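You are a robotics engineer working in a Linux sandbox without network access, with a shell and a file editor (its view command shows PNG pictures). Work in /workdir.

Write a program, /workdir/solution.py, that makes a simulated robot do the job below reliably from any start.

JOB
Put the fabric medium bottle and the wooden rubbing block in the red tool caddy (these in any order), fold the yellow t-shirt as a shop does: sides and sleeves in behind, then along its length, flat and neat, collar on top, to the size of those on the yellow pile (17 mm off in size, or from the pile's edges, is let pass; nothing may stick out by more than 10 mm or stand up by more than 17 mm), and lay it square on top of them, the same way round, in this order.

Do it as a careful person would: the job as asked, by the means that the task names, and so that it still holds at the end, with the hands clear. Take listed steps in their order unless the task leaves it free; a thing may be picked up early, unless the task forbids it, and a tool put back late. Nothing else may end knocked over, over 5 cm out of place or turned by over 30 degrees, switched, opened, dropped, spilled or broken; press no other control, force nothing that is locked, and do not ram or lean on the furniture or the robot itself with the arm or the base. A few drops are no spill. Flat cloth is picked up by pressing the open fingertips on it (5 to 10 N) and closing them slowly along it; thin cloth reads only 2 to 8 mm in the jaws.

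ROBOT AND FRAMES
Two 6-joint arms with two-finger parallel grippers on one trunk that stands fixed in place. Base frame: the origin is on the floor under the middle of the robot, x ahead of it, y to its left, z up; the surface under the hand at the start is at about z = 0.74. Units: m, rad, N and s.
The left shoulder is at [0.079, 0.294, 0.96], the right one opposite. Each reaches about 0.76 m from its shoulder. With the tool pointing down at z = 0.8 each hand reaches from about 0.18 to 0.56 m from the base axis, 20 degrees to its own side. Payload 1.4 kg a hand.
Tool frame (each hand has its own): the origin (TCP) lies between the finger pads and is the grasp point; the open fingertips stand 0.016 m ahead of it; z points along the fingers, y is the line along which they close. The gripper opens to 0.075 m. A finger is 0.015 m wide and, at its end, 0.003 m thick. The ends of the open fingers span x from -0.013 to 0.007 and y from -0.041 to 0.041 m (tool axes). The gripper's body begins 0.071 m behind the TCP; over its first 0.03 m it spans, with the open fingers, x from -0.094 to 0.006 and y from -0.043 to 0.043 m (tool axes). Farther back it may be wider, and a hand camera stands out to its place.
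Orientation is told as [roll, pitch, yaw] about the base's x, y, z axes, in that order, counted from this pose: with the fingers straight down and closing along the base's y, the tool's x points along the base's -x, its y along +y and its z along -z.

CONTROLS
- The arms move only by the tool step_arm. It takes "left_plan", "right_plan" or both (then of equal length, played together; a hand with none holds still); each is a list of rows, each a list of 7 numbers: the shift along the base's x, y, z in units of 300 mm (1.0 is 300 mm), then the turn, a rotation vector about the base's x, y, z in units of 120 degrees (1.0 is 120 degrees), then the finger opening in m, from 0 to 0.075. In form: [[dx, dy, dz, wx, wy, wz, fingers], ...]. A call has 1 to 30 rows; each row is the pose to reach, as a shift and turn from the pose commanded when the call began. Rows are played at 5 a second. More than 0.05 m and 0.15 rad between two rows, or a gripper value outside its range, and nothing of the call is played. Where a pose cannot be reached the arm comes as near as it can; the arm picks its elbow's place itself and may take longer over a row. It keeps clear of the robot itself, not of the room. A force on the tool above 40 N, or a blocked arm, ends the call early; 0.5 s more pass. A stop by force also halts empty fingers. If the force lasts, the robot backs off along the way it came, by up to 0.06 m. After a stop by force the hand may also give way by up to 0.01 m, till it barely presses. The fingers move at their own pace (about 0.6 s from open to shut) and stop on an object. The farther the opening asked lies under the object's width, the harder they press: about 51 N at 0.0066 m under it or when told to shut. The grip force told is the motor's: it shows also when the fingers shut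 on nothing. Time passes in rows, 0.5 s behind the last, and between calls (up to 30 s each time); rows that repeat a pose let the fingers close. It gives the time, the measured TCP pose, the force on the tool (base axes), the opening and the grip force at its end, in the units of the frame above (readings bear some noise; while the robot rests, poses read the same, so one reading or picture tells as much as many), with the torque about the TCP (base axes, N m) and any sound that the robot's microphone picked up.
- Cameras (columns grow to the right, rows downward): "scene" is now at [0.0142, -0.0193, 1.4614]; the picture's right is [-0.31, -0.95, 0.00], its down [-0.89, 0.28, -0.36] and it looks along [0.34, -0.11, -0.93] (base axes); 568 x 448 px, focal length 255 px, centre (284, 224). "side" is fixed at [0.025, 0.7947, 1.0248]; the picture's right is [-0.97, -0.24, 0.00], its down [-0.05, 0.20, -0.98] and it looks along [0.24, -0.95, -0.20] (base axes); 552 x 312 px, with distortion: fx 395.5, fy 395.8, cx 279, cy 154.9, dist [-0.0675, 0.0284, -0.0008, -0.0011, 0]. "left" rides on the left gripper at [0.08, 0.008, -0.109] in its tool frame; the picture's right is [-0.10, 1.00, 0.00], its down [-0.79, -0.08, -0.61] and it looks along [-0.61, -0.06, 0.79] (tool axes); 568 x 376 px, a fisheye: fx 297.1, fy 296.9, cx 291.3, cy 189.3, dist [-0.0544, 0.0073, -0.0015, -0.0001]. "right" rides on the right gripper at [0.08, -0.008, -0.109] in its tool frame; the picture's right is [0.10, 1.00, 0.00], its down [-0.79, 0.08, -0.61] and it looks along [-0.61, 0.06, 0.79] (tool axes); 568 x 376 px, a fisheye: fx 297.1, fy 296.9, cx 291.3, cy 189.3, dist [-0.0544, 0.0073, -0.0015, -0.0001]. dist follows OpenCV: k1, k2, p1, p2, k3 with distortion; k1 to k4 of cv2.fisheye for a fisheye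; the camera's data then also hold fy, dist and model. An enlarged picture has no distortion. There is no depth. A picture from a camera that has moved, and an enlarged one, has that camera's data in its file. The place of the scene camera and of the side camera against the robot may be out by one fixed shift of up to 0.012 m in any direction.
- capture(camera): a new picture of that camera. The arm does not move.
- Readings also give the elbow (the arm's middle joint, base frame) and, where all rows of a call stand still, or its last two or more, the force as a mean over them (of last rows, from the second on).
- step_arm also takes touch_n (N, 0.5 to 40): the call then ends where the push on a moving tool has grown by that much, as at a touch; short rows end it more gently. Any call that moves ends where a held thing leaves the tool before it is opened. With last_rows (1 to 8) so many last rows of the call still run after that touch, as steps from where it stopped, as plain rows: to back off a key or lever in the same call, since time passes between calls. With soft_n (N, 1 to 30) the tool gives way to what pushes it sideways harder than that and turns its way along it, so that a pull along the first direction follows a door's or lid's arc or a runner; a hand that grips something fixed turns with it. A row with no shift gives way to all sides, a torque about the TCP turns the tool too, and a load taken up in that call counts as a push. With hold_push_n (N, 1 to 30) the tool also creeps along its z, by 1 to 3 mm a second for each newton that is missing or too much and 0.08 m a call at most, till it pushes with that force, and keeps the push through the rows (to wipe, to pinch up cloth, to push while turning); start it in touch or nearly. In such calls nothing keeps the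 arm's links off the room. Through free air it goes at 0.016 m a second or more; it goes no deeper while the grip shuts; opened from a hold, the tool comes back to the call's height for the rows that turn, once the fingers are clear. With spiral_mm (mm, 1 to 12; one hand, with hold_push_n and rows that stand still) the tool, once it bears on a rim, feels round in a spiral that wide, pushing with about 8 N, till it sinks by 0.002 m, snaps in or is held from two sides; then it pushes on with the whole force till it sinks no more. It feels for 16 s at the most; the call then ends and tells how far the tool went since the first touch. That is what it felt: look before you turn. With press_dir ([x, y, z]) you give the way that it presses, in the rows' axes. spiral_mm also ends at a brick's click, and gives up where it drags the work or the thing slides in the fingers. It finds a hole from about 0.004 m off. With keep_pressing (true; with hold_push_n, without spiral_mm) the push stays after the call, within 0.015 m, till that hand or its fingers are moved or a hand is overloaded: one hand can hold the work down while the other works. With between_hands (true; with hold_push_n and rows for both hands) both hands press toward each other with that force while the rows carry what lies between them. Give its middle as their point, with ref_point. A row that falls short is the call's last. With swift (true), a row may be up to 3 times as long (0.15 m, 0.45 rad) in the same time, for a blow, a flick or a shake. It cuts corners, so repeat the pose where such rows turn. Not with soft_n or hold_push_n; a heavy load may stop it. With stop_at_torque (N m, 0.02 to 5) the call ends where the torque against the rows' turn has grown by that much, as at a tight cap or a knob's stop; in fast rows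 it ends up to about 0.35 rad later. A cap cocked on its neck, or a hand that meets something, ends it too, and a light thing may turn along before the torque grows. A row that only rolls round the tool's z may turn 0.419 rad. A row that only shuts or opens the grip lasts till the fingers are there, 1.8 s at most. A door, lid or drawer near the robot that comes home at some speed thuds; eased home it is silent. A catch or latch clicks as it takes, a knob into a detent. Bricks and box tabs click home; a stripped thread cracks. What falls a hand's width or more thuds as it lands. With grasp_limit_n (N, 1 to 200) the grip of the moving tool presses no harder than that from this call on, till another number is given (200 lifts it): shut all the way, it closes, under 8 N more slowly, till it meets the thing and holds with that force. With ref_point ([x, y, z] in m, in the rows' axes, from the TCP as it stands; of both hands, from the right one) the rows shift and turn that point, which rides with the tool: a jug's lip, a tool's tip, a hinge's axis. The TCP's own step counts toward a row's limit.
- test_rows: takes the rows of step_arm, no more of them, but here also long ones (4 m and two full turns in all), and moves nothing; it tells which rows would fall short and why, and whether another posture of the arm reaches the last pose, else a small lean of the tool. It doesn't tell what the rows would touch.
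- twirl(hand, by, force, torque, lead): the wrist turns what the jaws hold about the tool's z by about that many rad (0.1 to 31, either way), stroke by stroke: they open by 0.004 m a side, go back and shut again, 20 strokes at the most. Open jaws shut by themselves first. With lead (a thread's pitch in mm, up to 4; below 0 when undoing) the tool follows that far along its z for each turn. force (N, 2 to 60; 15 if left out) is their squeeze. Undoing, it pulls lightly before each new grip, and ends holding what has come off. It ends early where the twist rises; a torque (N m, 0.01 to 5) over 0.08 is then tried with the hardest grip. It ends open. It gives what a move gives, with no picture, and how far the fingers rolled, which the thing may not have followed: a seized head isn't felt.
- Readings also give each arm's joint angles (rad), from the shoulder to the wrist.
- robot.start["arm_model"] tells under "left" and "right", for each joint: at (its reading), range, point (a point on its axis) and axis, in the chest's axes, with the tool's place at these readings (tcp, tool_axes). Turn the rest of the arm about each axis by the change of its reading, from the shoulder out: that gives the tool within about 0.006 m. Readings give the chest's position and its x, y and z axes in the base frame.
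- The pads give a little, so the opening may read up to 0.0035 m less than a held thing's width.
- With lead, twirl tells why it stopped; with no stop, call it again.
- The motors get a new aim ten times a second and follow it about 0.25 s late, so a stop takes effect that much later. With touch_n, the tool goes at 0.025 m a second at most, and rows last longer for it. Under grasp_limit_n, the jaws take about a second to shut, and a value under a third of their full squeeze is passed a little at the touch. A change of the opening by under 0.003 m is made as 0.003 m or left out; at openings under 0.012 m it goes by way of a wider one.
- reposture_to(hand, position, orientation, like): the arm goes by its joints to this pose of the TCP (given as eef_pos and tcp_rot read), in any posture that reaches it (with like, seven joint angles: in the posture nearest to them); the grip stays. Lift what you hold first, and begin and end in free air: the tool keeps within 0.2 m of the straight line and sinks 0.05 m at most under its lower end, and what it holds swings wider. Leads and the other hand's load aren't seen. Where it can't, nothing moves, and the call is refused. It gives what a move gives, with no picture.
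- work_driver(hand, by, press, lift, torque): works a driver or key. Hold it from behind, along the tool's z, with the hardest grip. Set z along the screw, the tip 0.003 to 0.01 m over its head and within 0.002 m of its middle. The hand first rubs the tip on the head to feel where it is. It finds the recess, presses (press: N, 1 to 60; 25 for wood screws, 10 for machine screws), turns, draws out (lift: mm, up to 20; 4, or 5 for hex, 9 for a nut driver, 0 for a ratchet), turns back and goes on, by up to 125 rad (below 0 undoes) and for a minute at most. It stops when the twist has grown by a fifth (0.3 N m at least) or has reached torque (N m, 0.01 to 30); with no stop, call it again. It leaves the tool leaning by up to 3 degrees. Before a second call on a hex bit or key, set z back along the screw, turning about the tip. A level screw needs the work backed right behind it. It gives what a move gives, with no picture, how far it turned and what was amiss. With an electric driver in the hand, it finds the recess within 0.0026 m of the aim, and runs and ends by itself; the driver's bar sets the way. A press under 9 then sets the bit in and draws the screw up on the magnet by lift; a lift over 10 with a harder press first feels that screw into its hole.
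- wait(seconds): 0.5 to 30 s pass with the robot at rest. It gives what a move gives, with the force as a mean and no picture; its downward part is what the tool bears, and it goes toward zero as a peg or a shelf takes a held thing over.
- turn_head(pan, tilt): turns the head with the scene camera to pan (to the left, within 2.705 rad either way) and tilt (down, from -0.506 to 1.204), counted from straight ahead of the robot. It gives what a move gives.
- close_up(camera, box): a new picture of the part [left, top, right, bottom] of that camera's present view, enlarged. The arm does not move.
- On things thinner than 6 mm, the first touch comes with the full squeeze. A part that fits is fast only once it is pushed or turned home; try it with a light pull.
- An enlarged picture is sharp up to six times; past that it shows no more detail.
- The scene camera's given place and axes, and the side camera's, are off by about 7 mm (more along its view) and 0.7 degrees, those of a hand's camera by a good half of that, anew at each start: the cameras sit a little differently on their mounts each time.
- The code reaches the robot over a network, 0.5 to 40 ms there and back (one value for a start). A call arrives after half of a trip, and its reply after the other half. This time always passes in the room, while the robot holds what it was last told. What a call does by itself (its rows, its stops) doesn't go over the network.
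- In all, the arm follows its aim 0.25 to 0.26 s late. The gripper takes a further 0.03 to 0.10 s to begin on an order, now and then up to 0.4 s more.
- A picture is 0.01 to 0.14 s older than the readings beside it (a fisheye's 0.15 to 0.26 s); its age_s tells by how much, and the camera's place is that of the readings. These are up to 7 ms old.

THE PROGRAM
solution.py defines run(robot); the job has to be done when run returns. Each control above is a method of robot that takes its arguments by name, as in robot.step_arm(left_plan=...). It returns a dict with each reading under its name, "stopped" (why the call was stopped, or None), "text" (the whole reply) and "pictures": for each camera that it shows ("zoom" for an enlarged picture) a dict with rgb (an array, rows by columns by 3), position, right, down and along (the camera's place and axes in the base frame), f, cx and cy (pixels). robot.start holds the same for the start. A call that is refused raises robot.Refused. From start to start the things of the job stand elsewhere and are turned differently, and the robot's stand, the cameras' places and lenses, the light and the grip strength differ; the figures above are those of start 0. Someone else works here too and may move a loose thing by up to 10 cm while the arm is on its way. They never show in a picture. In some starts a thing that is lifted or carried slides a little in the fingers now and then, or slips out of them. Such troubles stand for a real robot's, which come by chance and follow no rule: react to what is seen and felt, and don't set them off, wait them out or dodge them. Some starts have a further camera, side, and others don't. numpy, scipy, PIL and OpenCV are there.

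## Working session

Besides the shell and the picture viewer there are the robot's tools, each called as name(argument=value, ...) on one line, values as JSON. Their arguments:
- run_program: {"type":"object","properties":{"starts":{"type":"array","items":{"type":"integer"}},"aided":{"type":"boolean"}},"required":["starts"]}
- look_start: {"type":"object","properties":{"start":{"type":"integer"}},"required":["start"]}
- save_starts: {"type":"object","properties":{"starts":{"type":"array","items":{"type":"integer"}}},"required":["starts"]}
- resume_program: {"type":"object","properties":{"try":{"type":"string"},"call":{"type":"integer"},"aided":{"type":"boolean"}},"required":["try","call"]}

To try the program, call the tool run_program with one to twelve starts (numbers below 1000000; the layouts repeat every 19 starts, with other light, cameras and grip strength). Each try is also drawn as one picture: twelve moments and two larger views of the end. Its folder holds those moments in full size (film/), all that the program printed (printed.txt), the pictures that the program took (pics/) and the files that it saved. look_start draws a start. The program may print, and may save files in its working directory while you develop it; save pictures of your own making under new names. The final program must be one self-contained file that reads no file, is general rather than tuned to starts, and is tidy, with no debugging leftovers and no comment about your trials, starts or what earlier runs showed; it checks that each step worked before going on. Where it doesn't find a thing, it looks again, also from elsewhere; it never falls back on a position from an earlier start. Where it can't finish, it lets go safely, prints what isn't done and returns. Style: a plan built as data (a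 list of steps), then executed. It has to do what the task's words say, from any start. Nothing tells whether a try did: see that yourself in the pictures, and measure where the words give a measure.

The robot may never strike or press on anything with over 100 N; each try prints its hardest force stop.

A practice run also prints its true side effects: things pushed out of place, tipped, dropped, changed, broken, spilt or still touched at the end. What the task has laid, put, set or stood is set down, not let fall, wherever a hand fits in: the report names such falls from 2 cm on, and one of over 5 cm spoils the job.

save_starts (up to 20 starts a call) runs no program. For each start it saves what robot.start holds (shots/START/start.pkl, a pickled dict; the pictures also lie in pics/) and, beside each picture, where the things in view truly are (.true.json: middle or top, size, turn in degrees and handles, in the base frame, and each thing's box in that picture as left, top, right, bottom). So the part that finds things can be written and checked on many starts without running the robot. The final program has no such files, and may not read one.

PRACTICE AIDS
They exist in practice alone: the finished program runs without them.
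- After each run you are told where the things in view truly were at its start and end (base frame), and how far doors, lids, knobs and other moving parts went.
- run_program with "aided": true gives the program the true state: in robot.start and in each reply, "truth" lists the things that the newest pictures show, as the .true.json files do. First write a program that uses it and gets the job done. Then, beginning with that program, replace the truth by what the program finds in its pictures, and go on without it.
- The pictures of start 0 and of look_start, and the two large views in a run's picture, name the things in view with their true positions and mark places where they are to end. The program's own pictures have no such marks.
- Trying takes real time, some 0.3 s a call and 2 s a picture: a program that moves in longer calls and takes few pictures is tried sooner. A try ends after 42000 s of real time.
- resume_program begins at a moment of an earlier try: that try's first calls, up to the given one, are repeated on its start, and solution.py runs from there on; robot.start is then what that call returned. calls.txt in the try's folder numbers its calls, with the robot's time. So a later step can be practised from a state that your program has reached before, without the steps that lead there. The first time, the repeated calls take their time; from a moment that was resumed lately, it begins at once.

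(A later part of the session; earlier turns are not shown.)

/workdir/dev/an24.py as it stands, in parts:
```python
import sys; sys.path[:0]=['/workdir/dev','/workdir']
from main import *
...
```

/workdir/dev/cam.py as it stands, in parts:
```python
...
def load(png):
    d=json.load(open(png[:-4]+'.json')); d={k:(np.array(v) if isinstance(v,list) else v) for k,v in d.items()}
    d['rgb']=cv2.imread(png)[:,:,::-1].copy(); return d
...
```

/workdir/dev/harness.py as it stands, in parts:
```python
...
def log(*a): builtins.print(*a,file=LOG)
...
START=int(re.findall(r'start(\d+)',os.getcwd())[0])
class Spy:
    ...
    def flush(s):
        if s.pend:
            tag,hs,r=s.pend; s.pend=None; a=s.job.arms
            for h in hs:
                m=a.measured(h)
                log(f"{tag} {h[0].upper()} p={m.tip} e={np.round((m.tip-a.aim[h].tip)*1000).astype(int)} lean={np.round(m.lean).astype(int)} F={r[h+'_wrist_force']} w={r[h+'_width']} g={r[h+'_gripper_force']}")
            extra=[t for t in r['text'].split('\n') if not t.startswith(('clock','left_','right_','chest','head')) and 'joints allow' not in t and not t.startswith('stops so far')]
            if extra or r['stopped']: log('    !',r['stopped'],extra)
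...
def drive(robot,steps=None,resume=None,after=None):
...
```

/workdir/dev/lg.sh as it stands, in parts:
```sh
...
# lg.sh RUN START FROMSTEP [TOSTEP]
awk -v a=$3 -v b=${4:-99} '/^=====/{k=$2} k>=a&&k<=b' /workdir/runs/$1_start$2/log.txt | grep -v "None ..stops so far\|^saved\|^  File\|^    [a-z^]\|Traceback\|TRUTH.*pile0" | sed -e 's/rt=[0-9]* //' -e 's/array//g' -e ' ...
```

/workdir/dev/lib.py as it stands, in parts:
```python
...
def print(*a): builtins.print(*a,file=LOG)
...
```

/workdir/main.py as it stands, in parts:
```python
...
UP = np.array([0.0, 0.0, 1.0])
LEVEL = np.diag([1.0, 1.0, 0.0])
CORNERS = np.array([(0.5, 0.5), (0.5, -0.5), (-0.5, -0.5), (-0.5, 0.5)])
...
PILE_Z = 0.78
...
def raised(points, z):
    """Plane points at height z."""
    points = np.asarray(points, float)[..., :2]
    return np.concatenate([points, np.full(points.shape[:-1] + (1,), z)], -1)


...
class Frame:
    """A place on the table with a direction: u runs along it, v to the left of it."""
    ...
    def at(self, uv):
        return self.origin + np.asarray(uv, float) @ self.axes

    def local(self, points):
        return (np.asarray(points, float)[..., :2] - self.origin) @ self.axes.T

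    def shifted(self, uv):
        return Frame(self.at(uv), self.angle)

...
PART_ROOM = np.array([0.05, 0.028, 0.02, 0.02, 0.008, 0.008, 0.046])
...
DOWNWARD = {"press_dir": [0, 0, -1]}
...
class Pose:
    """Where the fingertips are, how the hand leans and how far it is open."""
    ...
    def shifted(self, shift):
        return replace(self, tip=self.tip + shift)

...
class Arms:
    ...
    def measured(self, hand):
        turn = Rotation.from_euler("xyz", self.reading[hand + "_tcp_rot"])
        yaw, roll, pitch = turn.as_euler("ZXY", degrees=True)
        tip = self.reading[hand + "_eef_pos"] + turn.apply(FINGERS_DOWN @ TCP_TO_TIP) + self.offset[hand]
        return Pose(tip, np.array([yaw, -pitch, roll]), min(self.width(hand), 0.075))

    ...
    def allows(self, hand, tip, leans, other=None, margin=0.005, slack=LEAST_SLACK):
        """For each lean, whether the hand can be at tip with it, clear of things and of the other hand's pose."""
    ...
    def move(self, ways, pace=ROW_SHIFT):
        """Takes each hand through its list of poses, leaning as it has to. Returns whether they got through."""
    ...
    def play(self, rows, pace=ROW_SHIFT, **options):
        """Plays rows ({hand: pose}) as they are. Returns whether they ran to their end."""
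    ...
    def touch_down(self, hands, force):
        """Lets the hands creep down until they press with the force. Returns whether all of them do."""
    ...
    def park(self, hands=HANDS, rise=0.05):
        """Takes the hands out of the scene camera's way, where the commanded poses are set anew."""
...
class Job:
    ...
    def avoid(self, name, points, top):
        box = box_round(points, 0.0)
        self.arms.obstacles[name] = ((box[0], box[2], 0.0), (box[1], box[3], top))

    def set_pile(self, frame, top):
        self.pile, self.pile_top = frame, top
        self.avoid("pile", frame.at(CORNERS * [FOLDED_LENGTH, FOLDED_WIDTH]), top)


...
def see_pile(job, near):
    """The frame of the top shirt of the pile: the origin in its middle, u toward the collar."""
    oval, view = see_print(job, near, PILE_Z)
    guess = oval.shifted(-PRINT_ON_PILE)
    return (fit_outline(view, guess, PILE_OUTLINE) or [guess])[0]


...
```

```bash
cd /workdir; grep -v "^TRUTH\|hardest" runs/024_start10/log.txt | awk '/saved 0/{f=1} f' | sed -e 's/rt=[0-9]* //' -e 's/array//g' -e 's/  */ /g' | grep -v "park\|keys\|capture\|close_up\|wait" | cut -c1-170
```

```text
saved 0 at call 17
stale
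TR start [([0.368, -0.542, 0.771], -5.0, 0), ([0.378, -0.544, 0.75], -8.0, 0)]
pose Pose(tip=([ 0.368, -0.542, 0.783]), lean=([-95., 20., 0.]), opening=0.075) Pose(tip=([ 0.368, -0.542, 0.783]), lean=([-95., 20., 0.]), opening=0.075)
#22 t=23.1 move n=20 R p=[ 0.3629 -0.5414 0.8245] e=[-5 1 1] lean=[-95 20 -1] F=[0.0, -0.4, 1.8] w=0.075 g=0.1
#23 t=23.9 settle n=1 R p=[ 0.3686 -0.5431 0.8223] e=[-3 -1 0] lean=[-95 20 0] F=[-6.3, 2.8, 0.5] w=0.075 g=0.2
#24 t=25.0 n=3 R p=[ 0.3691 -0.5422 0.796 ] e=[-2 0 2] lean=[-95 20 -1] F=[-1.6, 0.2, 2.0] w=0.075 g=0.0
#25 t=26.1 touch_down n=3 R p=[ 0.3694 -0.543 0.786 ] e=[-2 -1 6] lean=[-95 20 0] F=[0.3, 0.8, 3.0] w=0.075 g=0.1
#26 t=27.2 touch_down n=3 R p=[ 0.3702 -0.5434 0.7802] e=[-1 -1 6] lean=[-95 20 0] F=[-1.8, 1.7, 7.6] w=0.075 g=0.1
#27 t=28.4 touch_down n=3 R p=[ 0.3705 -0.5433 0.7783] e=[-1 -1 6] lean=[-95 20 0] F=[-3.1, 1.7, 10.6] w=0.0747 g=0.0
#28 t=29.5 touch_down n=3 R p=[ 0.3706 -0.5433 0.7782] e=[-1 -1 6] lean=[-95 20 0] F=[-2.7, 2.2, 10.3] w=0.0747 g=0.1
#29 t=31.0 n=5 R p=[ 0.3823 -0.5059 0.7771] e=[ 6 -18 6] lean=[-96 24 2] F=[1.3, -5.3, 7.2] w=0.075 g=0.1
#30 t=31.9 n=2 R p=[ 0.3788 -0.4898 0.8047] e=[ 2 -2 -1] lean=[-95 21 1] F=[0.5, -0.5, -3.3] w=0.075 g=0.1
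stale
TR top dragged N=8 [([0.383, -0.511, 0.771], 3.0, 0), ([0.393, -0.506, 0.75], 0.0, 0)]
pose Pose(tip=([ 0.393, -0.578, 0.763]), lean=([-90., 25., 0.]), opening=0.075) Pose(tip=([ 0.393, -0.578, 0.763]), lean=([-90., 25., 0.]), opening=0.075)
#38 t=42.8 move n=19 R p=[ 0.3883 -0.5766 0.805 ] e=[-5 1 2] lean=[-90 25 -1] F=[-0.7, -0.4, 3.1] w=0.075 g=0.0
#39 t=43.5 settle n=1 R p=[ 0.3933 -0.5787 0.802 ] e=[-3 0 0] lean=[-90 25 -1] F=[-6.8, 3.1, 1.2] w=0.075 g=0.0
#40 t=44.7 n=3 R p=[ 0.3942 -0.5795 0.7798] e=[-2 -1 6] lean=[-90 25 -1] F=[-1.1, 0.2, 11.8] w=0.0747 g=0.1
#41 t=45.8 touch_down n=3 R p=[ 0.394 -0.5796 0.778 ] e=[-2 -1 6] lean=[-90 25 -1] F=[-3.0, 2.0, 16.9] w=0.0747 g=0.0
#42 t=47.0 touch_down n=3 R p=[ 0.3942 -0.5796 0.778 ] e=[-2 -1 6] lean=[-90 25 0] F=[-3.2, 1.8, 17.6] w=0.0747 g=0.0
#43 t=49.3 n=9 R p=[ 0.4102 -0.513 0.7756] e=[ 14 -34 6] lean=[-92 34 3] F=[1.7, -8.0, 13.2] w=0.075 g=0.1
#44 t=50.2 n=2 R p=[ 0.3986 -0.4834 0.7923] e=[ 2 -4 -12] lean=[-90 26 1] F=[0.9, -0.4, -4.0] w=0.075 g=0.1
stale
TR bottom dragged (0, 0.1) N=15 [([0.391, -0.443, 0.771], 10.0, 0), ([0.401, -0.432, 0.75], 7.0, 0)]
pose Pose(tip=([ 0.4098, -0.5035, 0.763 ]), lean=([-83., 25., 0.]), opening=0.075) Pose(tip=([ 0.4098, -0.5035, 0.763 ]), lean=([-83., 25., 0.]), opening=0.075)
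#52 t=60.7 move n=18 R p=[ 0.4037 -0.5018 0.8046] e=[-6 2 2] lean=[-82 25 -1] F=[-1.3, 0.3, 2.1] w=0.075 g=0.0
#53 t=61.5 settle n=1 R p=[ 0.4116 -0.5048 0.8029] e=[-2 0 1] lean=[-83 25 0] F=[-6.4, 2.3, 1.7] w=0.075 g=0.0
#54 t=62.6 n=3 R p=[ 0.4113 -0.5049 0.7785] e=[-3 0 5] lean=[-83 25 -1] F=[-5.0, 2.1, 12.0] w=0.0747 g=0.2
#55 t=63.7 touch_down n=3 R p=[ 0.4116 -0.5046 0.777 ] e=[-2 0 6] lean=[-83 25 -1] F=[-4.1, 1.4, 17.1] w=0.0747 g=0.2
#56 t=66.0 n=9 R p=[ 0.395 -0.4356 0.7745] e=[ 21 -31 6] lean=[-83 34 3] F=[3.2, -7.5, 13.1] w=0.075 g=0.1
#57 t=67.0 n=2 R p=[ 0.3777 -0.4076 0.7913] e=[ 4 -3 -12] lean=[-83 26 1] F=[0.3, -0.9, -3.7] w=0.075 g=0.1
stale
TR bottom dragged (-0.04, 0.1) N=15 [([0.368, -0.371, 0.771], 13.0, 0), ([0.377, -0.359, 0.75], 11.0, 0)]
pose Pose(tip=([ 0.3907, -0.4297, 0.763 ]), lean=([-79., 25., 0.]), opening=0.075) Pose(tip=([ 0.3907, -0.4297, 0.763 ]), lean=([-79., 25., 0.]), opening=0.075)
#65 t=77.1 move n=17 R p=[ 0.3846 -0.4299 0.805 ] e=[-6 0 2] lean=[-79 25 -1] F=[0.1, 0.0, 3.2] w=0.075 g=0.1
#66 t=77.8 settle n=1 R p=[ 0.3916 -0.4302 0.8021] e=[-3 -1 1] lean=[-79 25 -1] F=[-6.0, 0.5, 1.5] w=0.075 g=0.1
#67 t=78.9 n=3 R p=[ 0.3923 -0.4301 0.7773] e=[-3 -1 4] lean=[-79 25 -1] F=[-3.5, 0.5, 13.1] w=0.0747 g=0.0
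#68 t=80.1 touch_down n=3 R p=[ 0.3921 -0.4301 0.776 ] e=[-3 -1 6] lean=[-79 25 -1] F=[-5.2, 2.1, 17.6] w=0.0747 g=0.0
#69 t=84.0 n=17 R p=[ 0.4439 -0.616 0.7767] e=[ 9 14 6] lean=[-78 23 3] F=[-3.6, 8.9, 15.1] w=0.075 g=0.0
#70 t=84.9 n=2 R p=[ 0.4393 -0.6292 0.8014] e=[ 4 0 -4] lean=[-79 25 1] F=[0.6, 0.0, -2.9] w=0.075 g=0.2
stale
TR bottom dragged (0.04, -0.2) N=15 [([0.425, -0.545, 0.771], 8.0, 0), ([0.436, -0.534, 0.75], 5.0, 0)]
```

View /workdir/runs/024_start10/film.png

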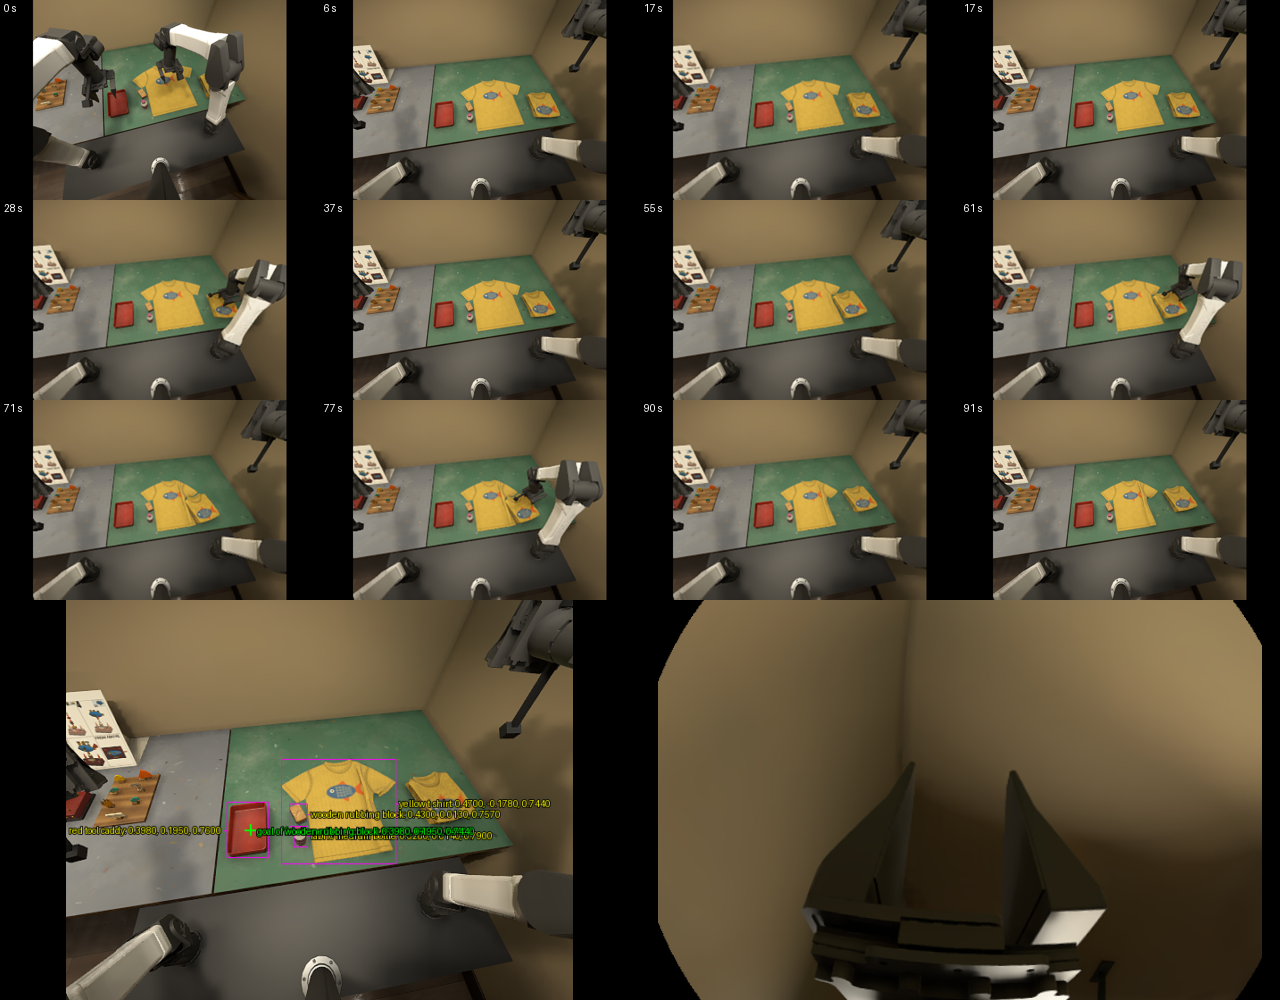

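```bash
cd /workdir; cat > solution.py <<'EOF'
import sys; sys.path.insert(0,'/workdir/dev')
from harness import *
from main import *
N,YAW,OP={9:(5,0,.075),17:(10,0,.075),14:(6,-40,.075),2:(10,-40,.05),13:(5,-90,.075),12:(4,0,.05)}[START%19]
def tr(job,spy,tag):
    ts=[spy.T[k] for k in('pile','pile0') if k in spy.T]
    fs=[Frame(np.array(t['centre'][:2]),t['yaw']+90) for t in ts]
    log('TR',tag,'seen',job.pile.origin,round(job.pile.angle,1),'true',[(f.origin,f.angle) for f in fs],'rel',fs[0].local(fs[-1].origin))
def drag(job,goal):
    a=job.arms; pile=job.pile
    job.avoid('pile',np.vstack([f.at(CORNERS*[.23,.19]) for f in(pile,goal)]),job.pile_top)
    def poses():
        for spot,dy,pitch in itertools.product([(0,0),(-.03,.015),(-.05,.03)],(0,-10,10,-20,20),sorted(range(-20,42,4),key=abs)):
            ps=[Pose(raised(f.at(spot),job.pile_top+.003),np.array([f.angle+YAW+dy,pitch,0]),OP) for f in(pile,goal)]
            if all(a.allows('right',p.tip,p.lean,slack=.025)[0] for p in ps): return ps
    p,q=poses(); log('poses',p,q)
    a.move({'right':[p.shifted(.08*UP),p.shifted(.02*UP)]})
    a.touch_down(['right'],N)
    target=a.measured('right').tip+q.tip-p.tip
    for k in range(3):
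        miss=LEVEL@(target-a.measured('right').tip)
        if np.linalg.norm(miss)<.004 and k: break
        a.play([{'right':replace(q,tip=a.aim['right'].tip+miss)}],pace=.015,hold_push_n=N,**DOWNWARD)
    e=replace(q,tip=raised(a.measured('right').tip,a.aim['right'].tip[2]))
    a.play([{'right':e},{'right':e.shifted(.04*UP)}],pace=.015)
    a.park(['right'],rise=.04)
def after(k,job,spy):
    M.PART_ROOM[-1]=.066
    home=job.pile; tr(job,spy,'start')
    for goal in (Frame(home.origin+(-.04,.095),home.angle+8),home,Frame(home.origin+(-.02,.095),home.angle),home):
        for i in range(2):
            drag(job,goal); job.set_pile(see_pile(job,goal.origin),PILE_Z); spy.wait(seconds=.5)
            err=goal.local(job.pile.origin); da=job.pile.angle-goal.angle
            tr(job,spy,'stroke%d err %s %.1f'%(i,(err*1000).round(),da))
            if np.linalg.norm(err)<.008 and abs(da)<3: break
    spy.flush()
def run(robot):
    try: drive(robot,steps=[0],after=after)
    except Exception as e: log(traceback.format_exc()); print(repr(e))
EOF
```

```text
(no output)
```

run_program(starts=[9,17,14,2,13,12], aided=true)

```text
start 9: the program ran to its end; ended at 92 s after 79 calls; force stops 0; side effects: none; picture: runs/025_start9/film.png
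truly, at the start (base frame, m): fabric medium bottle middle [0.438, 0.046, 0.79], turned -65.0 degrees; tool caddy top [0.498, 0.195, 0.744], turned -90.0 degrees; wooden rubbing block middle [0.526, 0.044, 0.757], turned -95.0 degrees; yellow t-shirt middle [0.574, -0.19, 0.742], its own corners (two of the hem, then the upper outer ends) [[0.343, -0.023, 0.742], [0.343, -0.356, 0.742], [0.689, -0.442, 0.743], [0.689, 0.063, 0.743]], the middle of its top edge [0.777, -0.19, 0.742], 100% lying open; red tool caddy middle [0.498, 0.195, 0.76], turned -90.0 degrees
truly, at the end (base frame, m): fabric medium bottle middle [0.438, 0.046, 0.79], turned -65.0 degrees; tool caddy top [0.498, 0.195, 0.744], turned -90.0 degrees; wooden rubbing block middle [0.526, 0.044, 0.757], turned -95.0 degrees; yellow t-shirt middle [0.574, -0.19, 0.742], its own corners (two of the hem, then the upper outer ends) [[0.343, -0.023, 0.742], [0.343, -0.356, 0.742], [0.689, -0.442, 0.743], [0.689, 0.063, 0.743]], the middle of its top edge [0.777, -0.19, 0.742], 100% lying open

start 17: the program ran to its end; ended at 107 s after 87 calls; force stops 0; side effects: none; picture: runs/025_start17/film.png
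truly, at the start (base frame, m): fabric medium bottle middle [0.247, -0.006, 0.79], turned -114.0 degrees; tool caddy top [0.348, 0.145, 0.744], turned -90.0 degrees; wooden rubbing block middle [0.443, 0.043, 0.757], turned -90.0 degrees; yellow t-shirt middle [0.424, -0.24, 0.742], its own corners (two of the hem, then the upper outer ends) [[0.193, -0.073, 0.742], [0.193, -0.406, 0.742], [0.539, -0.492, 0.743], [0.539, 0.012, 0.743]], the middle of its top edge [0.627, -0.24, 0.742], 100% lying open; red tool caddy middle [0.348, 0.145, 0.76], turned -90.0 degrees
truly, at the end (base frame, m): fabric medium bottle middle [0.247, -0.006, 0.79], turned -114.0 degrees; tool caddy top [0.348, 0.145, 0.744], turned -90.0 degrees; wooden rubbing block middle [0.443, 0.043, 0.757], turned -90.0 degrees; yellow t-shirt middle [0.424, -0.24, 0.742], its own corners (two of the hem, then the upper outer ends) [[0.193, -0.073, 0.742], [0.193, -0.406, 0.742], [0.539, -0.492, 0.743], [0.539, 0.012, 0.743]], the middle of its top edge [0.627, -0.24, 0.742], 100% lying open; title plaque middle [0.468, 0.625, 0.767], turned -90.0 degrees; flank fin middle [0.528, 0.574, 0.771], turned -90.0 degrees

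start 14: the program ran to its end; ended at 172 s after 145 calls; force stops 0; side effects: none; picture: runs/025_start14/film.png
truly, at the start (base frame, m): fabric medium bottle middle [0.364, -0.038, 0.79], turned -62.0 degrees; tool caddy top [0.448, 0.095, 0.744], turned -90.0 degrees; wooden rubbing block middle [0.527, -0.011, 0.757], turned -94.0 degrees; yellow t-shirt middle [0.524, -0.29, 0.742], its own corners (two of the hem, then the upper outer ends) [[0.293, -0.123, 0.742], [0.293, -0.456, 0.742], [0.639, -0.542, 0.743], [0.639, -0.038, 0.743]], the middle of its top edge [0.727, -0.29, 0.742], 100% lying open; title plaque middle [0.568, 0.575, 0.767], turned -90.0 degrees; flank fin middle [0.628, 0.524, 0.771], turned -90.0 degrees; red tool caddy middle [0.448, 0.095, 0.76], turned -90.0 degrees; little crown middle [0.628, 0.625, 0.771], turned -90.0 degrees
truly, at the end (base frame, m): fabric medium bottle middle [0.364, -0.038, 0.79], turned -62.0 degrees; tool caddy top [0.448, 0.095, 0.744], turned -90.0 degrees; wooden rubbing block middle [0.527, -0.011, 0.757], turned -94.0 degrees; yellow t-shirt middle [0.524, -0.29, 0.742], its own corners (two of the hem, then the upper outer ends) [[0.293, -0.123, 0.742], [0.293, -0.457, 0.742], [0.636, -0.54, 0.741], [0.639, -0.038, 0.743]], the middle of its top edge [0.727, -0.29, 0.742], 100% lying open

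start 2: the program ran to its end; ended at 161 s after 136 calls; force stops 0; side effects: none; picture: runs/025_start2/film.png
truly, at the start (base frame, m): fabric medium bottle middle [0.3, -0.044, 0.79], turned -109.0 degrees; tool caddy top [0.448, 0.095, 0.744], turned -90.0 degrees; wooden rubbing block middle [0.458, -0.025, 0.757], turned -112.0 degrees; yellow t-shirt middle [0.524, -0.29, 0.742], its own corners (two of the hem, then the upper outer ends) [[0.293, -0.123, 0.742], [0.293, -0.456, 0.742], [0.639, -0.542, 0.743], [0.639, -0.038, 0.743]], the middle of its top edge [0.727, -0.29, 0.742], 100% lying open; red tool caddy middle [0.448, 0.095, 0.76], turned -90.0 degrees
truly, at the end (base frame, m): fabric medium bottle middle [0.3, -0.044, 0.79], turned -109.0 degrees; tool caddy top [0.448, 0.095, 0.744], turned -90.0 degrees; wooden rubbing block middle [0.458, -0.025, 0.757], turned -112.0 degrees; yellow t-shirt middle [0.524, -0.29, 0.742], its own corners (two of the hem, then the upper outer ends) [[0.293, -0.123, 0.742], [0.293, -0.456, 0.742], [0.639, -0.542, 0.743], [0.639, -0.038, 0.743]], the middle of its top edge [0.727, -0.29, 0.742], 100% lying open; title plaque middle [0.568, 0.575, 0.767], turned -90.0 degrees

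start 13: the program ran to its end; ended at 196 s after 148 calls; force stops 0; side effects: none; picture: runs/025_start13/film.png
truly, at the start (base frame, m): fabric medium bottle middle [0.375, 0.123, 0.79], turned -67.0 degrees; tool caddy top [0.498, 0.245, 0.744], turned -90.0 degrees; wooden rubbing block middle [0.545, 0.115, 0.757], turned -69.0 degrees; yellow t-shirt middle [0.574, -0.14, 0.742], its own corners (two of the hem, then the upper outer ends) [[0.343, 0.027, 0.742], [0.343, -0.306, 0.742], [0.689, -0.392, 0.743], [0.689, 0.112, 0.743]], the middle of its top edge [0.777, -0.14, 0.742], 100% lying open; red tool caddy middle [0.498, 0.245, 0.76], turned -90.0 degrees
truly, at the end (base frame, m): fabric medium bottle middle [0.375, 0.123, 0.79], turned -67.0 degrees; tool caddy top [0.498, 0.245, 0.744], turned -90.0 degrees; wooden rubbing block middle [0.545, 0.115, 0.757], turned -69.0 degrees; yellow t-shirt middle [0.574, -0.14, 0.742], its own corners (two of the hem, then the upper outer ends) [[0.343, 0.027, 0.742], [0.343, -0.306, 0.742], [0.689, -0.392, 0.743], [0.689, 0.112, 0.743]], the middle of its top edge [0.777, -0.14, 0.742], 100% lying open; red tool caddy middle [0.498, 0.245, 0.76], turned -90.0 degrees

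start 12: the program ran to its end; ended at 174 s after 143 calls; force stops 0; side effects: none; picture: runs/025_start12/film.png
truly, at the start (base frame, m): fabric medium bottle middle [0.248, 0.003, 0.79], turned -98.0 degrees; tool caddy top [0.348, 0.145, 0.744], turned -90.0 degrees; wooden rubbing block middle [0.365, -0.035, 0.757], turned -79.0 degrees; yellow t-shirt middle [0.424, -0.24, 0.742], its own corners (two of the hem, then the upper outer ends) [[0.193, -0.073, 0.742], [0.193, -0.406, 0.742], [0.539, -0.492, 0.743], [0.539, 0.012, 0.743]], the middle of its top edge [0.627, -0.24, 0.742], 100% lying open; red tool caddy middle [0.348, 0.145, 0.76], turned -90.0 degrees
truly, at the end (base frame, m): fabric medium bottle middle [0.248, 0.003, 0.79], turned -98.0 degrees; tool caddy top [0.348, 0.145, 0.744], turned -90.0 degrees; wooden rubbing block middle [0.365, -0.035, 0.757], turned -79.0 degrees; yellow t-shirt middle [0.424, -0.24, 0.742], its own corners (two of the hem, then the upper outer ends) [[0.193, -0.073, 0.742], [0.193, -0.406, 0.742], [0.539, -0.492, 0.743], [0.539, 0.012, 0.743]], the middle of its top edge [0.627, -0.24, 0.742], 100% lying open; flank fin middle [0.528, 0.574, 0.771], turned -90.0 degrees; title plaque middle [0.468, 0.625, 0.767], turned -90.0 degrees; winder middle [0.588, 0.58, 0.774], turned -90.0 degrees
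```

```bash
cd /workdir; for s in 9 17 14 2 13 12; do echo == $s; grep "^TR \|Error" runs/025_start$s/log.txt | sed -e 's/array//g' -e 's/  */ /g' | cut -c1-200; grep "^poses" runs/025_start$s/log.txt | head -1 | sed -e 's/array//g' -e 's/  */ /g'; done
```

```text
== 9
TR start seen [ 0.492 -0.5848] 0.8 true [(([ 0.498, -0.587]), 1.0), (([ 0.508, -0.583]), -1.0)] rel [0.0101 0.0038]
TR stroke0 err [ 6. -4.] -2.0 seen [ 0.4583 -0.4924] 6.8 true [(([ 0.464, -0.495]), 7.0), (([ 0.476, -0.486]), 4.0)] rel [0.013 0.0075]
TR stroke0 err [3. 3.] 0.1 seen [ 0.4948 -0.5821] 0.9 true [(([ 0.5 , -0.584]), 2.0), (([ 0.51, -0.58]), -1.0)] rel [0.0101 0.0036]
TR stroke0 err [ 5. -2.] 0.0 seen [ 0.4774 -0.4918] 0.8 true [(([ 0.483, -0.494]), 1.0), (([ 0.493, -0.491]), -2.0)] rel [0.0101 0.0028]
TR stroke0 err [3. 3.] 0.1 seen [ 0.4954 -0.5821] 0.9 true [(([ 0.501, -0.584]), 2.0), (([ 0.511, -0.58 ]), -1.0)] rel [0.0101 0.0036]
poses Pose(tip=([ 0.492 , -0.5848, 0.783 ]), lean=([ 0.8005, 16. , 0. ]), opening=0.075) Pose(tip=([ 0.452 , -0.4898, 0.783 ]), lean=([ 8.8005, 16. , 0. ]), opening=0.075)
== 17
TR start seen [ 0.3302 -0.6336] 5.1 true [(([ 0.324, -0.644]), 5.0), (([ 0.337, -0.636]), 2.0)] rel [0.0136 0.0068]
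TR stroke0 err [-3. -9.] -0.7 seen [ 0.2891 -0.5478] 12.4 true [(([ 0.283, -0.558]), 12.0), (([ 0.294, -0.547]), 9.0)] rel [0.013 0.0085]
TR stroke1 err [-3. -8.] -0.8 seen [ 0.289 -0.5474] 12.3 true [(([ 0.283, -0.557]), 12.0), (([ 0.294, -0.547]), 9.0)] rel [0.0128 0.0075]
TR stroke0 err [-4. 3.] 0.5 seen [ 0.3259 -0.6308] 5.6 true [(([ 0.32 , -0.641]), 5.0), (([ 0.332, -0.634]), 3.0)] rel [0.0126 0.0059]
TR stroke0 err [-2. -5.] 1.3 seen [ 0.3086 -0.5439] 6.4 true [(([ 0.303, -0.554]), 6.0), (([ 0.315, -0.547]), 3.0)] rel [0.0127 0.0057]
TR stroke0 err [-4. 3.] -0.3 seen [ 0.3261 -0.6308] 4.8 true [(([ 0.32 , -0.641]), 5.0), (([ 0.333, -0.635]), 2.0)] rel [0.0135 0.0048]
poses Pose(tip=([ 0.3302, -0.6336, 0.783 ]), lean=([5.0844, 0. , 0. ]), opening=0.075) Pose(tip=([ 0.2902, -0.5386, 0.783 ]), lean=([13.0844, 0. , 0. ]), opening=0.075)
== 14
TR start seen [ 0.4892 -0.6616] -10.8 true [(([ 0.483, -0.669]), -10.0), (([ 0.493, -0.671]), -12.0)] rel [ 0.0102 -0.0002]
TR stroke0 err [ 10. -10.] -9.7 seen [ 0.4584 -0.5775] -12.5 true [(([ 0.452, -0.585]), -12.0), (([ 0.462, -0.587]), -14.0)] rel [0.0102 0.0001]
TR stroke1 err [ 10. -11.] -9.6 seen [ 0.4582 -0.5776] -12.4 true [(([ 0.452, -0.585]), -12.0), (([ 0.462, -0.587]), -14.0)] rel [0.0102 0.0001]
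TR stroke0 err [3. 1.] 4.1 seen [ 0.4923 -0.661 ] -6.7 true [(([ 0.486, -0.668]), -6.0), (([ 0.496, -0.67 ]), -8.0)] rel [ 0.0102 -0.0009]
TR stroke1 err [ 5. -1.] 4.7 seen [ 0.4937 -0.6637] -6.2 true [(([ 0.487, -0.67 ]), -5.0), (([ 0.497, -0.671]), -8.0)] rel [ 0.01 -0.0001]
TR stroke0 err [ 8. -2.] -1.1 seen [ 0.4769 -0.5699] -11.9 true [(([ 0.471, -0.577]), -11.0), (([ 0.48 , -0.579]), -14.0)] rel [ 0.0092 -0.0002]
TR stroke1 err [ 8. -2.] -1.2 seen [ 0.4769 -0.5701] -12.1 true [(([ 0.471, -0.578]), -11.0), (([ 0.48 , -0.579]), -14.0)] rel [0.009 0.0007]
TR stroke0 err [5. 4.] 4.6 seen [ 0.4948 -0.6586] -6.3 true [(([ 0.489, -0.665]), -5.0), (([ 0.498, -0.666]), -8.0)] rel [ 0.0091 -0.0002]
TR stroke1 err [7. 1.] 5.4 seen [ 0.4966 -0.662 ] -5.4 true [(([ 0.49 , -0.668]), -5.0), (([ 0.5 , -0.668]), -7.0)] rel [0.01 0.0009]
poses Pose(tip=([ 0.4892, -0.6616, 0.783 ]), lean=([-50.8337, 24. , 0. ]), opening=0.075) Pose(tip=([ 0.4492, -0.5666, 0.783 ]), lean=([-42.8337, 24. , 0. ]), opening=0.075)
== 2
TR start seen [ 0.4284 -0.6815] 2.2 true [(([ 0.425, -0.682]), 3.0), (([ 0.436, -0.676]), 0.0)] rel [0.0113 0.0054]
TR stroke0 err [10. -8.] 0.7 seen [ 0.3995 -0.5928] 10.9 true [(([ 0.396, -0.593]), 11.0), (([ 0.407, -0.581]), 8.0)] rel [0.0131 0.0097]
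TR stroke1 err [10. -8.] 0.7 seen [ 0.3992 -0.5928] 10.8 true [(([ 0.395, -0.593]), 11.0), (([ 0.407, -0.581]), 8.0)] rel [0.0141 0.0095]
TR stroke0 err [ 0. 13.] 3.9 seen [ 0.4279 -0.6683] 6.0 true [(([ 0.424, -0.669]), 6.0), (([ 0.436, -0.659]), 4.0)] rel [0.013 0.0087]
TR stroke1 err [1. 6.] 3.8 seen [ 0.4289 -0.6754] 6.0 true [(([ 0.425, -0.676]), 6.0), (([ 0.437, -0.666]), 4.0)] rel [0.013 0.0087]
TR stroke0 err [ 7. -6.] 2.8 seen [ 0.416 -0.5921] 4.9 true [(([ 0.413, -0.593]), 5.0), (([ 0.425, -0.584]), 3.0)] rel [0.0127 0.0079]
TR stroke1 err [ 7. -6.] 2.6 seen [ 0.4157 -0.5922] 4.8 true [(([ 0.412, -0.593]), 5.0), (([ 0.425, -0.584]), 3.0)] rel [0.0137 0.0078]
TR stroke0 err [4. 7.] 0.9 seen [ 0.4317 -0.6742] 3.1 true [(([ 0.428, -0.674]), 3.0), (([ 0.441, -0.666]), 1.0)] rel [0.0134 0.0073]
TR stroke1 err [4. 7.] 0.7 seen [ 0.4316 -0.6744] 2.9 true [(([ 0.428, -0.675]), 3.0), (([ 0.441, -0.667]), 1.0)] rel [0.0134 0.0073]
poses Pose(tip=([ 0.4284, -0.6815, 0.783 ]), lean=([-37.8409, 16. , 0. ]), opening=0.05) Pose(tip=([ 0.3884, -0.5865, 0.783 ]), lean=([-29.8409, 16. , 0. ]), opening=0.05)
== 13
TR start seen [ 0.4977 -0.5285] 4.3 true [(([ 0.501, -0.533]), 5.0), (([ 0.513, -0.526]), 3.0)] rel [0.0126 0.0059]
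TR stroke0 err [ 7. -9.] 2.0 seen [ 0.4661 -0.4413] 14.4 true [(([ 0.468, -0.446]), 15.0), (([ 0.478, -0.434]), 12.0)] rel [0.0128 0.009 ]
TR stroke1 err [ 1. -3.] 1.9 seen [ 0.4591 -0.4365] 14.2 true [(([ 0.461, -0.442]), 15.0), (([ 0.471, -0.43 ]), 12.0)] rel [0.0128 0.009 ]
TR stroke0 err [1. 8.] -3.0 seen [ 0.4982 -0.5201] 1.3 true [(([ 0.501, -0.525]), 2.0), (([ 0.511, -0.521]), -1.0)] rel [0.0101 0.0036]
TR stroke1 err [1. 8.] -2.9 seen [ 0.4983 -0.5201] 1.4 true [(([ 0.501, -0.525]), 2.0), (([ 0.511, -0.521]), -1.0)] rel [0.0101 0.0036]
TR stroke0 err [ 6. -8.] 4.6 seen [ 0.4846 -0.4415] 9.0 true [(([ 0.487, -0.446]), 10.0), (([ 0.498, -0.436]), 7.0)] rel [0.0126 0.0079]
TR stroke1 err [ 6. -8.] 4.8 seen [ 0.4845 -0.4414] 9.1 true [(([ 0.487, -0.446]), 10.0), (([ 0.498, -0.436]), 7.0)] rel [0.0126 0.0079]
TR stroke0 err [ 2. 12.] -4.3 seen [ 0.4988 -0.516 ] 0.1 true [(([ 0.502, -0.521]), 1.0), (([ 0.512, -0.518]), -2.0)] rel [0.0101 0.0028]
TR stroke1 err [2. 8.] -5.2 seen [ 0.4991 -0.5206] -0.9 true [(([ 0.502, -0.525]), 0.0), (([ 0.512, -0.524]), -3.0)] rel [0.01 0.001]
poses Pose(tip=([ 0.4977, -0.5285, 0.783 ]), lean=([-85.6632, 8. , 0. ]), opening=0.075) Pose(tip=([ 0.4577, -0.4335, 0.783 ]), lean=([-77.6632, 8. , 0. ]), opening=0.075)
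== 12
TR start seen [ 0.3361 -0.609 ] 4.6 true [(([ 0.345, -0.611]), 5.0), (([ 0.357, -0.604]), 3.0)] rel [0.0126 0.0059]
TR stroke0 err [ 14. -55.] -6.4 seen [ 0.3219 -0.5641] 6.2 true [(([ 0.316, -0.54 ]), 13.0), (([ 0.351, -0.581]), 5.0)] rel [ 0.0249 -0.0478]
TR stroke1 err [-7. 15.] 5.9 seen [ 0.2859 -0.5007] 18.5 true [(([ 0.294, -0.503]), 18.0), (([ 0.332, -0.54 ]), 11.0)] rel [ 0.0247 -0.0469]
TR stroke0 err [-33. 58.] 20.1 seen [ 0.2983 -0.554 ] 24.7 true [(([ 0.306, -0.557]), 24.0), (([ 0.343, -0.573]), 11.0)] rel [ 0.0273 -0.0297]
TR stroke1 err [-10. 8.] 14.2 seen [ 0.3251 -0.6021] 18.8 true [(([ 0.333, -0.604]), 19.0), (([ 0.356, -0.599]), 9.0)] rel [ 0.0234 -0.0028]
TR stroke0 err [ -5. -17.] 1.1 seen [ 0.3129 -0.5314] 5.7 true [(([ 0.321, -0.534]), 6.0), (([ 0.355, -0.583]), 7.0)] rel [ 0.0287 -0.0523]
TR stroke1 err [ -3. -11.] 1.1 seen [ 0.3137 -0.5249] 5.8 true [(([ 0.322, -0.527]), 6.0), (([ 0.356, -0.577]), 7.0)] rel [ 0.0286 -0.0533]
TR stroke0 err [-7. 29.] 6.3 seen [ 0.3266 -0.5809] 10.9 true [(([ 0.333, -0.584]), 9.0), (([ 0.36 , -0.594]), 7.0)] rel [ 0.0251 -0.0141]
TR stroke1 err [-6. 17.] 8.4 seen [ 0.3283 -0.5921] 13.0 true [(([ 0.335, -0.595]), 11.0), (([ 0.361, -0.601]), 9.0)] rel [ 0.0244 -0.0109]
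poses Pose(tip=([ 0.3361, -0.609 , 0.783 ]), lean=([4.6428, 0. , 0. ]), opening=0.05) Pose(tip=([ 0.2961, -0.514 , 0.783 ]), lean=([12.6428, 0. , 0. ]), opening=0.05)
```

```bash
cd /workdir; for s in 12 17; do echo == $s; grep -v "^TRUTH\|hardest" runs/025_start$s/log.txt | awk '/saved 0/{f=1} f' | sed -e 's/rt=[0-9]* //' -e 's/array//g' -e 's/  */ /g' | grep -v "park\|keys\|capture\|close_up\|wait\|register\|see_pile" | cut -c1-150 | head -24; done
```

```text
== 12
saved 0 at call 17
TR start seen [ 0.3361 -0.609 ] 4.6 true [(([ 0.345, -0.611]), 5.0), (([ 0.357, -0.604]), 3.0)] rel [0.0126 0.0059]
poses Pose(tip=([ 0.3361, -0.609 , 0.783 ]), lean=([4.6428, 0. , 0. ]), opening=0.05) Pose(tip=([ 0.2961, -0.514 , 0.783 ]), lean=([12.6428, 0. , 0. ]
#19 t=20.8 move n=15 R p=[ 0.3352 -0.6048 0.8076] e=[-1 4 5] lean=[4 0 1] F=[-0.4, 1.3, 2.2] w=0.05 g=0.0
#20 t=21.9 touch_down n=3 R p=[ 0.3384 -0.6084 0.8011] e=[2 1 6] lean=[4 0 0] F=[-0.2, 0.2, 2.6] w=0.05 g=0.1
#21 t=23.0 touch_down n=3 R p=[ 0.3386 -0.6087 0.7963] e=[2 0 6] lean=[4 0 0] F=[-0.8, 0.9, 2.7] w=0.05 g=0.0
#22 t=24.2 touch_down n=3 R p=[ 0.3391 -0.6082 0.7916] e=[3 1 6] lean=[4 0 0] F=[-0.4, 1.1, 3.1] w=0.05 g=0.1
#23 t=25.3 touch_down n=3 R p=[ 0.3384 -0.6087 0.7866] e=[2 0 6] lean=[4 0 0] F=[0.4, 0.3, 3.2] w=0.05 g=0.0
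#24 t=26.4 touch_down n=3 R p=[ 0.3387 -0.6088 0.7814] e=[3 0 6] lean=[4 0 0] F=[-0.3, 0.6, 2.7] w=0.05 g=0.0
#25 t=27.5 touch_down n=3 R p=[ 0.3382 -0.6082 0.7763] e=[2 1 6] lean=[4 0 0] F=[-1.0, 0.6, 2.6] w=0.05 g=0.1
#26 t=29.4 n=7 R p=[ 0.3013 -0.5262 0.7687] e=[ 5 -12 6] lean=[13 0 -2] F=[2.9, -4.9, 8.3] w=0.05 g=0.2
#27 t=30.1 n=1 R p=[ 0.2992 -0.5182 0.7689] e=[ 6 -17 6] lean=[14 -1 -3] F=[3.2, -6.9, 7.3] w=0.05 g=0.1
#28 t=30.8 n=1 R p=[ 0.2991 -0.5159 0.7693] e=[ 7 -20 6] lean=[14 -1 -5] F=[3.6, -6.5, 7.2] w=0.05 g=0.0
#29 t=32.3 n=5 R p=[ 0.3015 -0.519 0.8029] e=[ 2 -3 0] lean=[12 0 -1] F=[1.3, 0.1, -3.7] w=0.05 g=0.1
TR stroke0 err [ 14. -55.] -6.4 seen [ 0.3219 -0.5641] 6.2 true [(([ 0.316, -0.54 ]), 13.0), (([ 0.351, -0.581]), 5.0)] rel [ 0.0249 -0.0478]
poses Pose(tip=([ 0.3219, -0.5641, 0.783 ]), lean=([6.2164, 0. , 0. ]), opening=0.05) Pose(tip=([ 0.2961, -0.514 , 0.783 ]), lean=([12.6428, 0. , 0. ]
#36 t=41.8 move n=15 R p=[ 0.3201 -0.5602 0.8045] e=[-2 4 1] lean=[ 6 -1 1] F=[0.0, 0.1, 2.3] w=0.05 g=0.0
#37 t=42.9 touch_down n=3 R p=[ 0.3236 -0.563 0.7986] e=[2 1 6] lean=[6 0 0] F=[-1.1, 0.9, 3.4] w=0.05 g=0.0
#38 t=44.0 touch_down n=3 R p=[ 0.3245 -0.5631 0.7937] e=[3 1 6] lean=[6 0 0] F=[-0.9, 1.4, 2.1] w=0.05 g=0.0
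#39 t=45.1 touch_down n=3 R p=[ 0.3243 -0.5636 0.7888] e=[2 1 6] lean=[6 0 0] F=[0.2, 0.4, 3.4] w=0.05 g=0.0
#40 t=46.2 touch_down n=3 R p=[ 0.3238 -0.5633 0.7839] e=[2 1 6] lean=[6 0 0] F=[-0.7, -0.1, 2.9] w=0.05 g=0.1
#41 t=47.3 touch_down n=3 R p=[ 0.3244 -0.5632 0.7786] e=[2 1 6] lean=[6 0 0] F=[-0.5, 0.5, 3.0] w=0.05 g=0.1
#42 t=48.5 touch_down n=3 R p=[ 0.3239 -0.5632 0.7744] e=[2 1 6] lean=[6 0 0] F=[-0.6, 0.1, 4.0] w=0.05 g=0.0
#43 t=49.8 n=4 R p=[ 0.3015 -0.5213 0.7695] e=[ 5 -7 6] lean=[12 0 -1] F=[2.7, -4.6, 3.8] w=0.0498 g=0.0
== 17
saved 0 at call 17
TR start seen [ 0.3302 -0.6336] 5.1 true [(([ 0.324, -0.644]), 5.0), (([ 0.337, -0.636]), 2.0)] rel [0.0136 0.0068]
poses Pose(tip=([ 0.3302, -0.6336, 0.783 ]), lean=([5.0844, 0. , 0. ]), opening=0.075) Pose(tip=([ 0.2902, -0.5386, 0.783 ]), lean=([13.0844, 0. , 0. 
#19 t=20.8 move n=15 R p=[ 0.3274 -0.6301 0.8049] e=[-3 3 2] lean=[5 0 1] F=[-0.7, -0.3, 2.6] w=0.075 g=0.0
#20 t=21.9 touch_down n=3 R p=[ 0.3305 -0.6333 0.7921] e=[0 0 6] lean=[5 1 0] F=[-0.3, 0.6, 2.0] w=0.075 g=0.0
#21 t=23.0 touch_down n=3 R p=[ 0.3301 -0.6337 0.7818] e=[0 0 6] lean=[5 0 0] F=[0.5, -0.1, 11.6] w=0.0749 g=0.1
#22 t=24.1 touch_down n=3 R p=[ 0.3299 -0.6336 0.7807] e=[0 0 6] lean=[5 0 0] F=[-2.4, 3.2, 11.5] w=0.075 g=0.0
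#23 t=26.1 n=7 R p=[ 0.3025 -0.5659 0.7822] e=[ 12 -27 6] lean=[14 1 -6] F=[3.3, -5.5, 13.3] w=0.0742 g=0.0
#24 t=27.2 n=3 R p=[ 0.2905 -0.54 0.7824] e=[ 13 -29 6] lean=[15 1 -6] F=[3.0, -4.8, 9.8] w=0.0744 g=0.1
#25 t=28.9 n=6 R p=[ 0.2923 -0.544 0.812 ] e=[ 2 -4 -4] lean=[13 0 -1] F=[0.0, -0.6, -3.0] w=0.075 g=0.2
TR stroke0 err [-3. -9.] -0.7 seen [ 0.2891 -0.5478] 12.4 true [(([ 0.283, -0.558]), 12.0), (([ 0.294, -0.547]), 9.0)] rel [0.013 0.0085]
poses Pose(tip=([ 0.2891, -0.5478, 0.783 ]), lean=([12.3834, 0. , 0. ]), opening=0.075) Pose(tip=([ 0.2902, -0.5386, 0.783 ]), lean=([13.0844, 0. , 0.
#32 t=38.7 move n=16 R p=[ 0.287 -0.5429 0.8068] e=[-2 5 4] lean=[12 0 1] F=[-0.2, 0.0, 1.8] w=0.075 g=0.0
#33 t=39.8 touch_down n=3 R p=[ 0.2906 -0.5462 0.7939] e=[2 2 6] lean=[12 0 0] F=[-0.9, -0.1, 2.7] w=0.075 g=0.1
#34 t=40.9 touch_down n=3 R p=[ 0.29 -0.5456 0.7821] e=[1 2 6] lean=[12 0 0] F=[0.3, 0.3, 7.3] w=0.075 g=0.1
#35 t=42.1 touch_down n=3 R p=[ 0.2898 -0.5455 0.7798] e=[1 2 6] lean=[12 0 0] F=[0.2, 1.1, 10.2] w=0.0749 g=0.0
#36 t=43.2 touch_down n=3 R p=[ 0.2897 -0.5456 0.7797] e=[1 2 6] lean=[12 0 0] F=[0.7, -0.6, 11.9] w=0.0749 g=0.1
#37 t=43.9 n=1 R p=[ 0.2913 -0.5439 0.7798] e=[ 1 -5 6] lean=[13 -1 -1] F=[3.4, -4.0, 13.0] w=0.0747 g=0.1
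#38 t=44.6 n=1 R p=[ 0.2918 -0.5427 0.7809] e=[ 2 -12 6] lean=[14 -1 -3] F=[3.0, -5.1, 13.0] w=0.0745 g=0.0
#39 t=45.4 n=1 R p=[ 0.2916 -0.5418 0.7815] e=[ 3 -17 6] lean=[15 -1 -4] F=[2.7, -7.2, 12.0] w=0.0744 g=0.0
#40 t=46.9 n=5 R p=[ 0.2935 -0.5432 0.8125] e=[ 2 -1 -3] lean=[13 0 -1] F=[0.9, -0.2, -3.1] w=0.075 g=0.0
TR stroke1 err [-3. -8.] -0.8 seen [ 0.289 -0.5474] 12.3 true [(([ 0.283, -0.557]), 12.0), (([ 0.294, -0.547]), 9.0)] rel [0.0128 0.0075]
poses Pose(tip=([ 0.289 , -0.5474, 0.783 ]), lean=([12.3017, 0. , 0. ]), opening=0.075) Pose(tip=([ 0.3302, -0.6336, 0.783 ]), lean=([5.0844, 0. , 0. 
#47 t=56.6 move n=16 R p=[ 0.2846 -0.5414 0.8039] e=[-4 6 1] lean=[12 0 1] F=[-0.3, 0.6, 2.3] w=0.075 g=0.3
```

```bash
cd /workdir; cat dev/cam.py | head -30; cat > dev/an30.py <<'EOF'
import sys,glob,pickle; sys.path[:0]=['/workdir/dev','/workdir']
from cam import load
from main import *
np.set_printoptions(precision=1,suppress=True,linewidth=200)
ims=[]
for s in (9,17,14,2,13,12):
    for f in sorted(glob.glob(f'runs/025_start{s}/pics/01[12]_*.png')):
        p=load(f); im=np.ascontiguousarray(p['rgb'][130:330,170:410]); ims.append(im)
cv2.imwrite('dev/t.png',np.vstack([np.hstack(ims[i:i+4]) for i in range(0,12,4)])[...,::-1])
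EOF
python3 dev/an30.py; cat runs/025_start9/pics/011_left.json
```

```text
import numpy as np, cv2, json
def load(png):
    d=json.load(open(png[:-4]+'.json')); d={k:(np.array(v) if isinstance(v,list) else v) for k,v in d.items()}
    d['rgb']=cv2.imread(png)[:,:,::-1].copy(); return d
def project(c,P):
    Q=(np.asarray(P,float)-c['position'])@np.array([c['right'],c['down'],c['along']]).T
    x,y,z=Q[...,0],Q[...,1],Q[...,2]
    m=c.get('model')
    if m=='fisheye':
        r=np.hypot(x,y)+1e-12;t=np.arctan2(r,z);k=c['dist'];t2=t*t
        s=t*(1+t2*(k[0]+t2*(k[1]+t2*(k[2]+t2*k[3]))))/r; s=np.where(t<1.5,s,1e3/r);a,b=x*s,y*s
    else:
        z=np.maximum(z,1e-4);a,b=x/z,y/z
        if m=='radial':
            k=c['dist'];r2=a*a+b*b;g=1+k[0]*r2+k[1]*r2*r2
            a,b=a*g+2*k[2]*a*b+k[3]*(r2+2*a*a),b*g+k[2]*(r2+2*b*b)+2*k[3]*a*b
    return np.stack([c['cx']+c['f']*a,c['cy']+c.get('fy',c['f'])*b],-1)
def ortho(c,x0,x1,y0,y1,z=0.742,res=0.002):
    X,Y=np.meshgrid(np.arange(x1,x0,-res),np.arange(y1,y0,-res),indexing='ij')
    uv=project(c,np.stack([X,Y,np.full_like(X,z)],-1)).astype(np.float32)-0.5
    return cv2.remap(c['rgb'],uv[...,0],uv[...,1],cv2.INTER_LINEAR)
def grid(im,x1,y1,res,step=0.1):
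    im=im.copy()
    for x in np.arange(np.floor(x1/step)*step,x1-im.shape[0]*res,-step):
        r=int(round((x1-x)/res));im[r:r+1,::3]=255;cv2.putText(im,'%.2f'%x,(0,r-2),0,0.4,(255,255,255),1)
    for y in np.arange(np.floor(y1/step)*step,y1-im.shape[1]*res,-step):
        r=int(round((y1-y)/res));im[::3,r:r+1]=255;cv2.putText(im,'%.2f'%y,(r+2,10),0,0.4,(255,255,255),1)
    return im
{"position": [0.3386, 0.0284, 0.9848], "right": [0.5735, 0.8189, 0.0199], "down": [0.5059, -0.3733, 0.7776], "along": [0.6442, -0.4359, -0.6284], "f": 297.1, "cx": 291.3, "cy": 189.3, "fy": 296.9, "dist": [-0.0544, 0.0073, -0.0015, -0.0001], "model": "fisheye", "age_s": 0.252}
```

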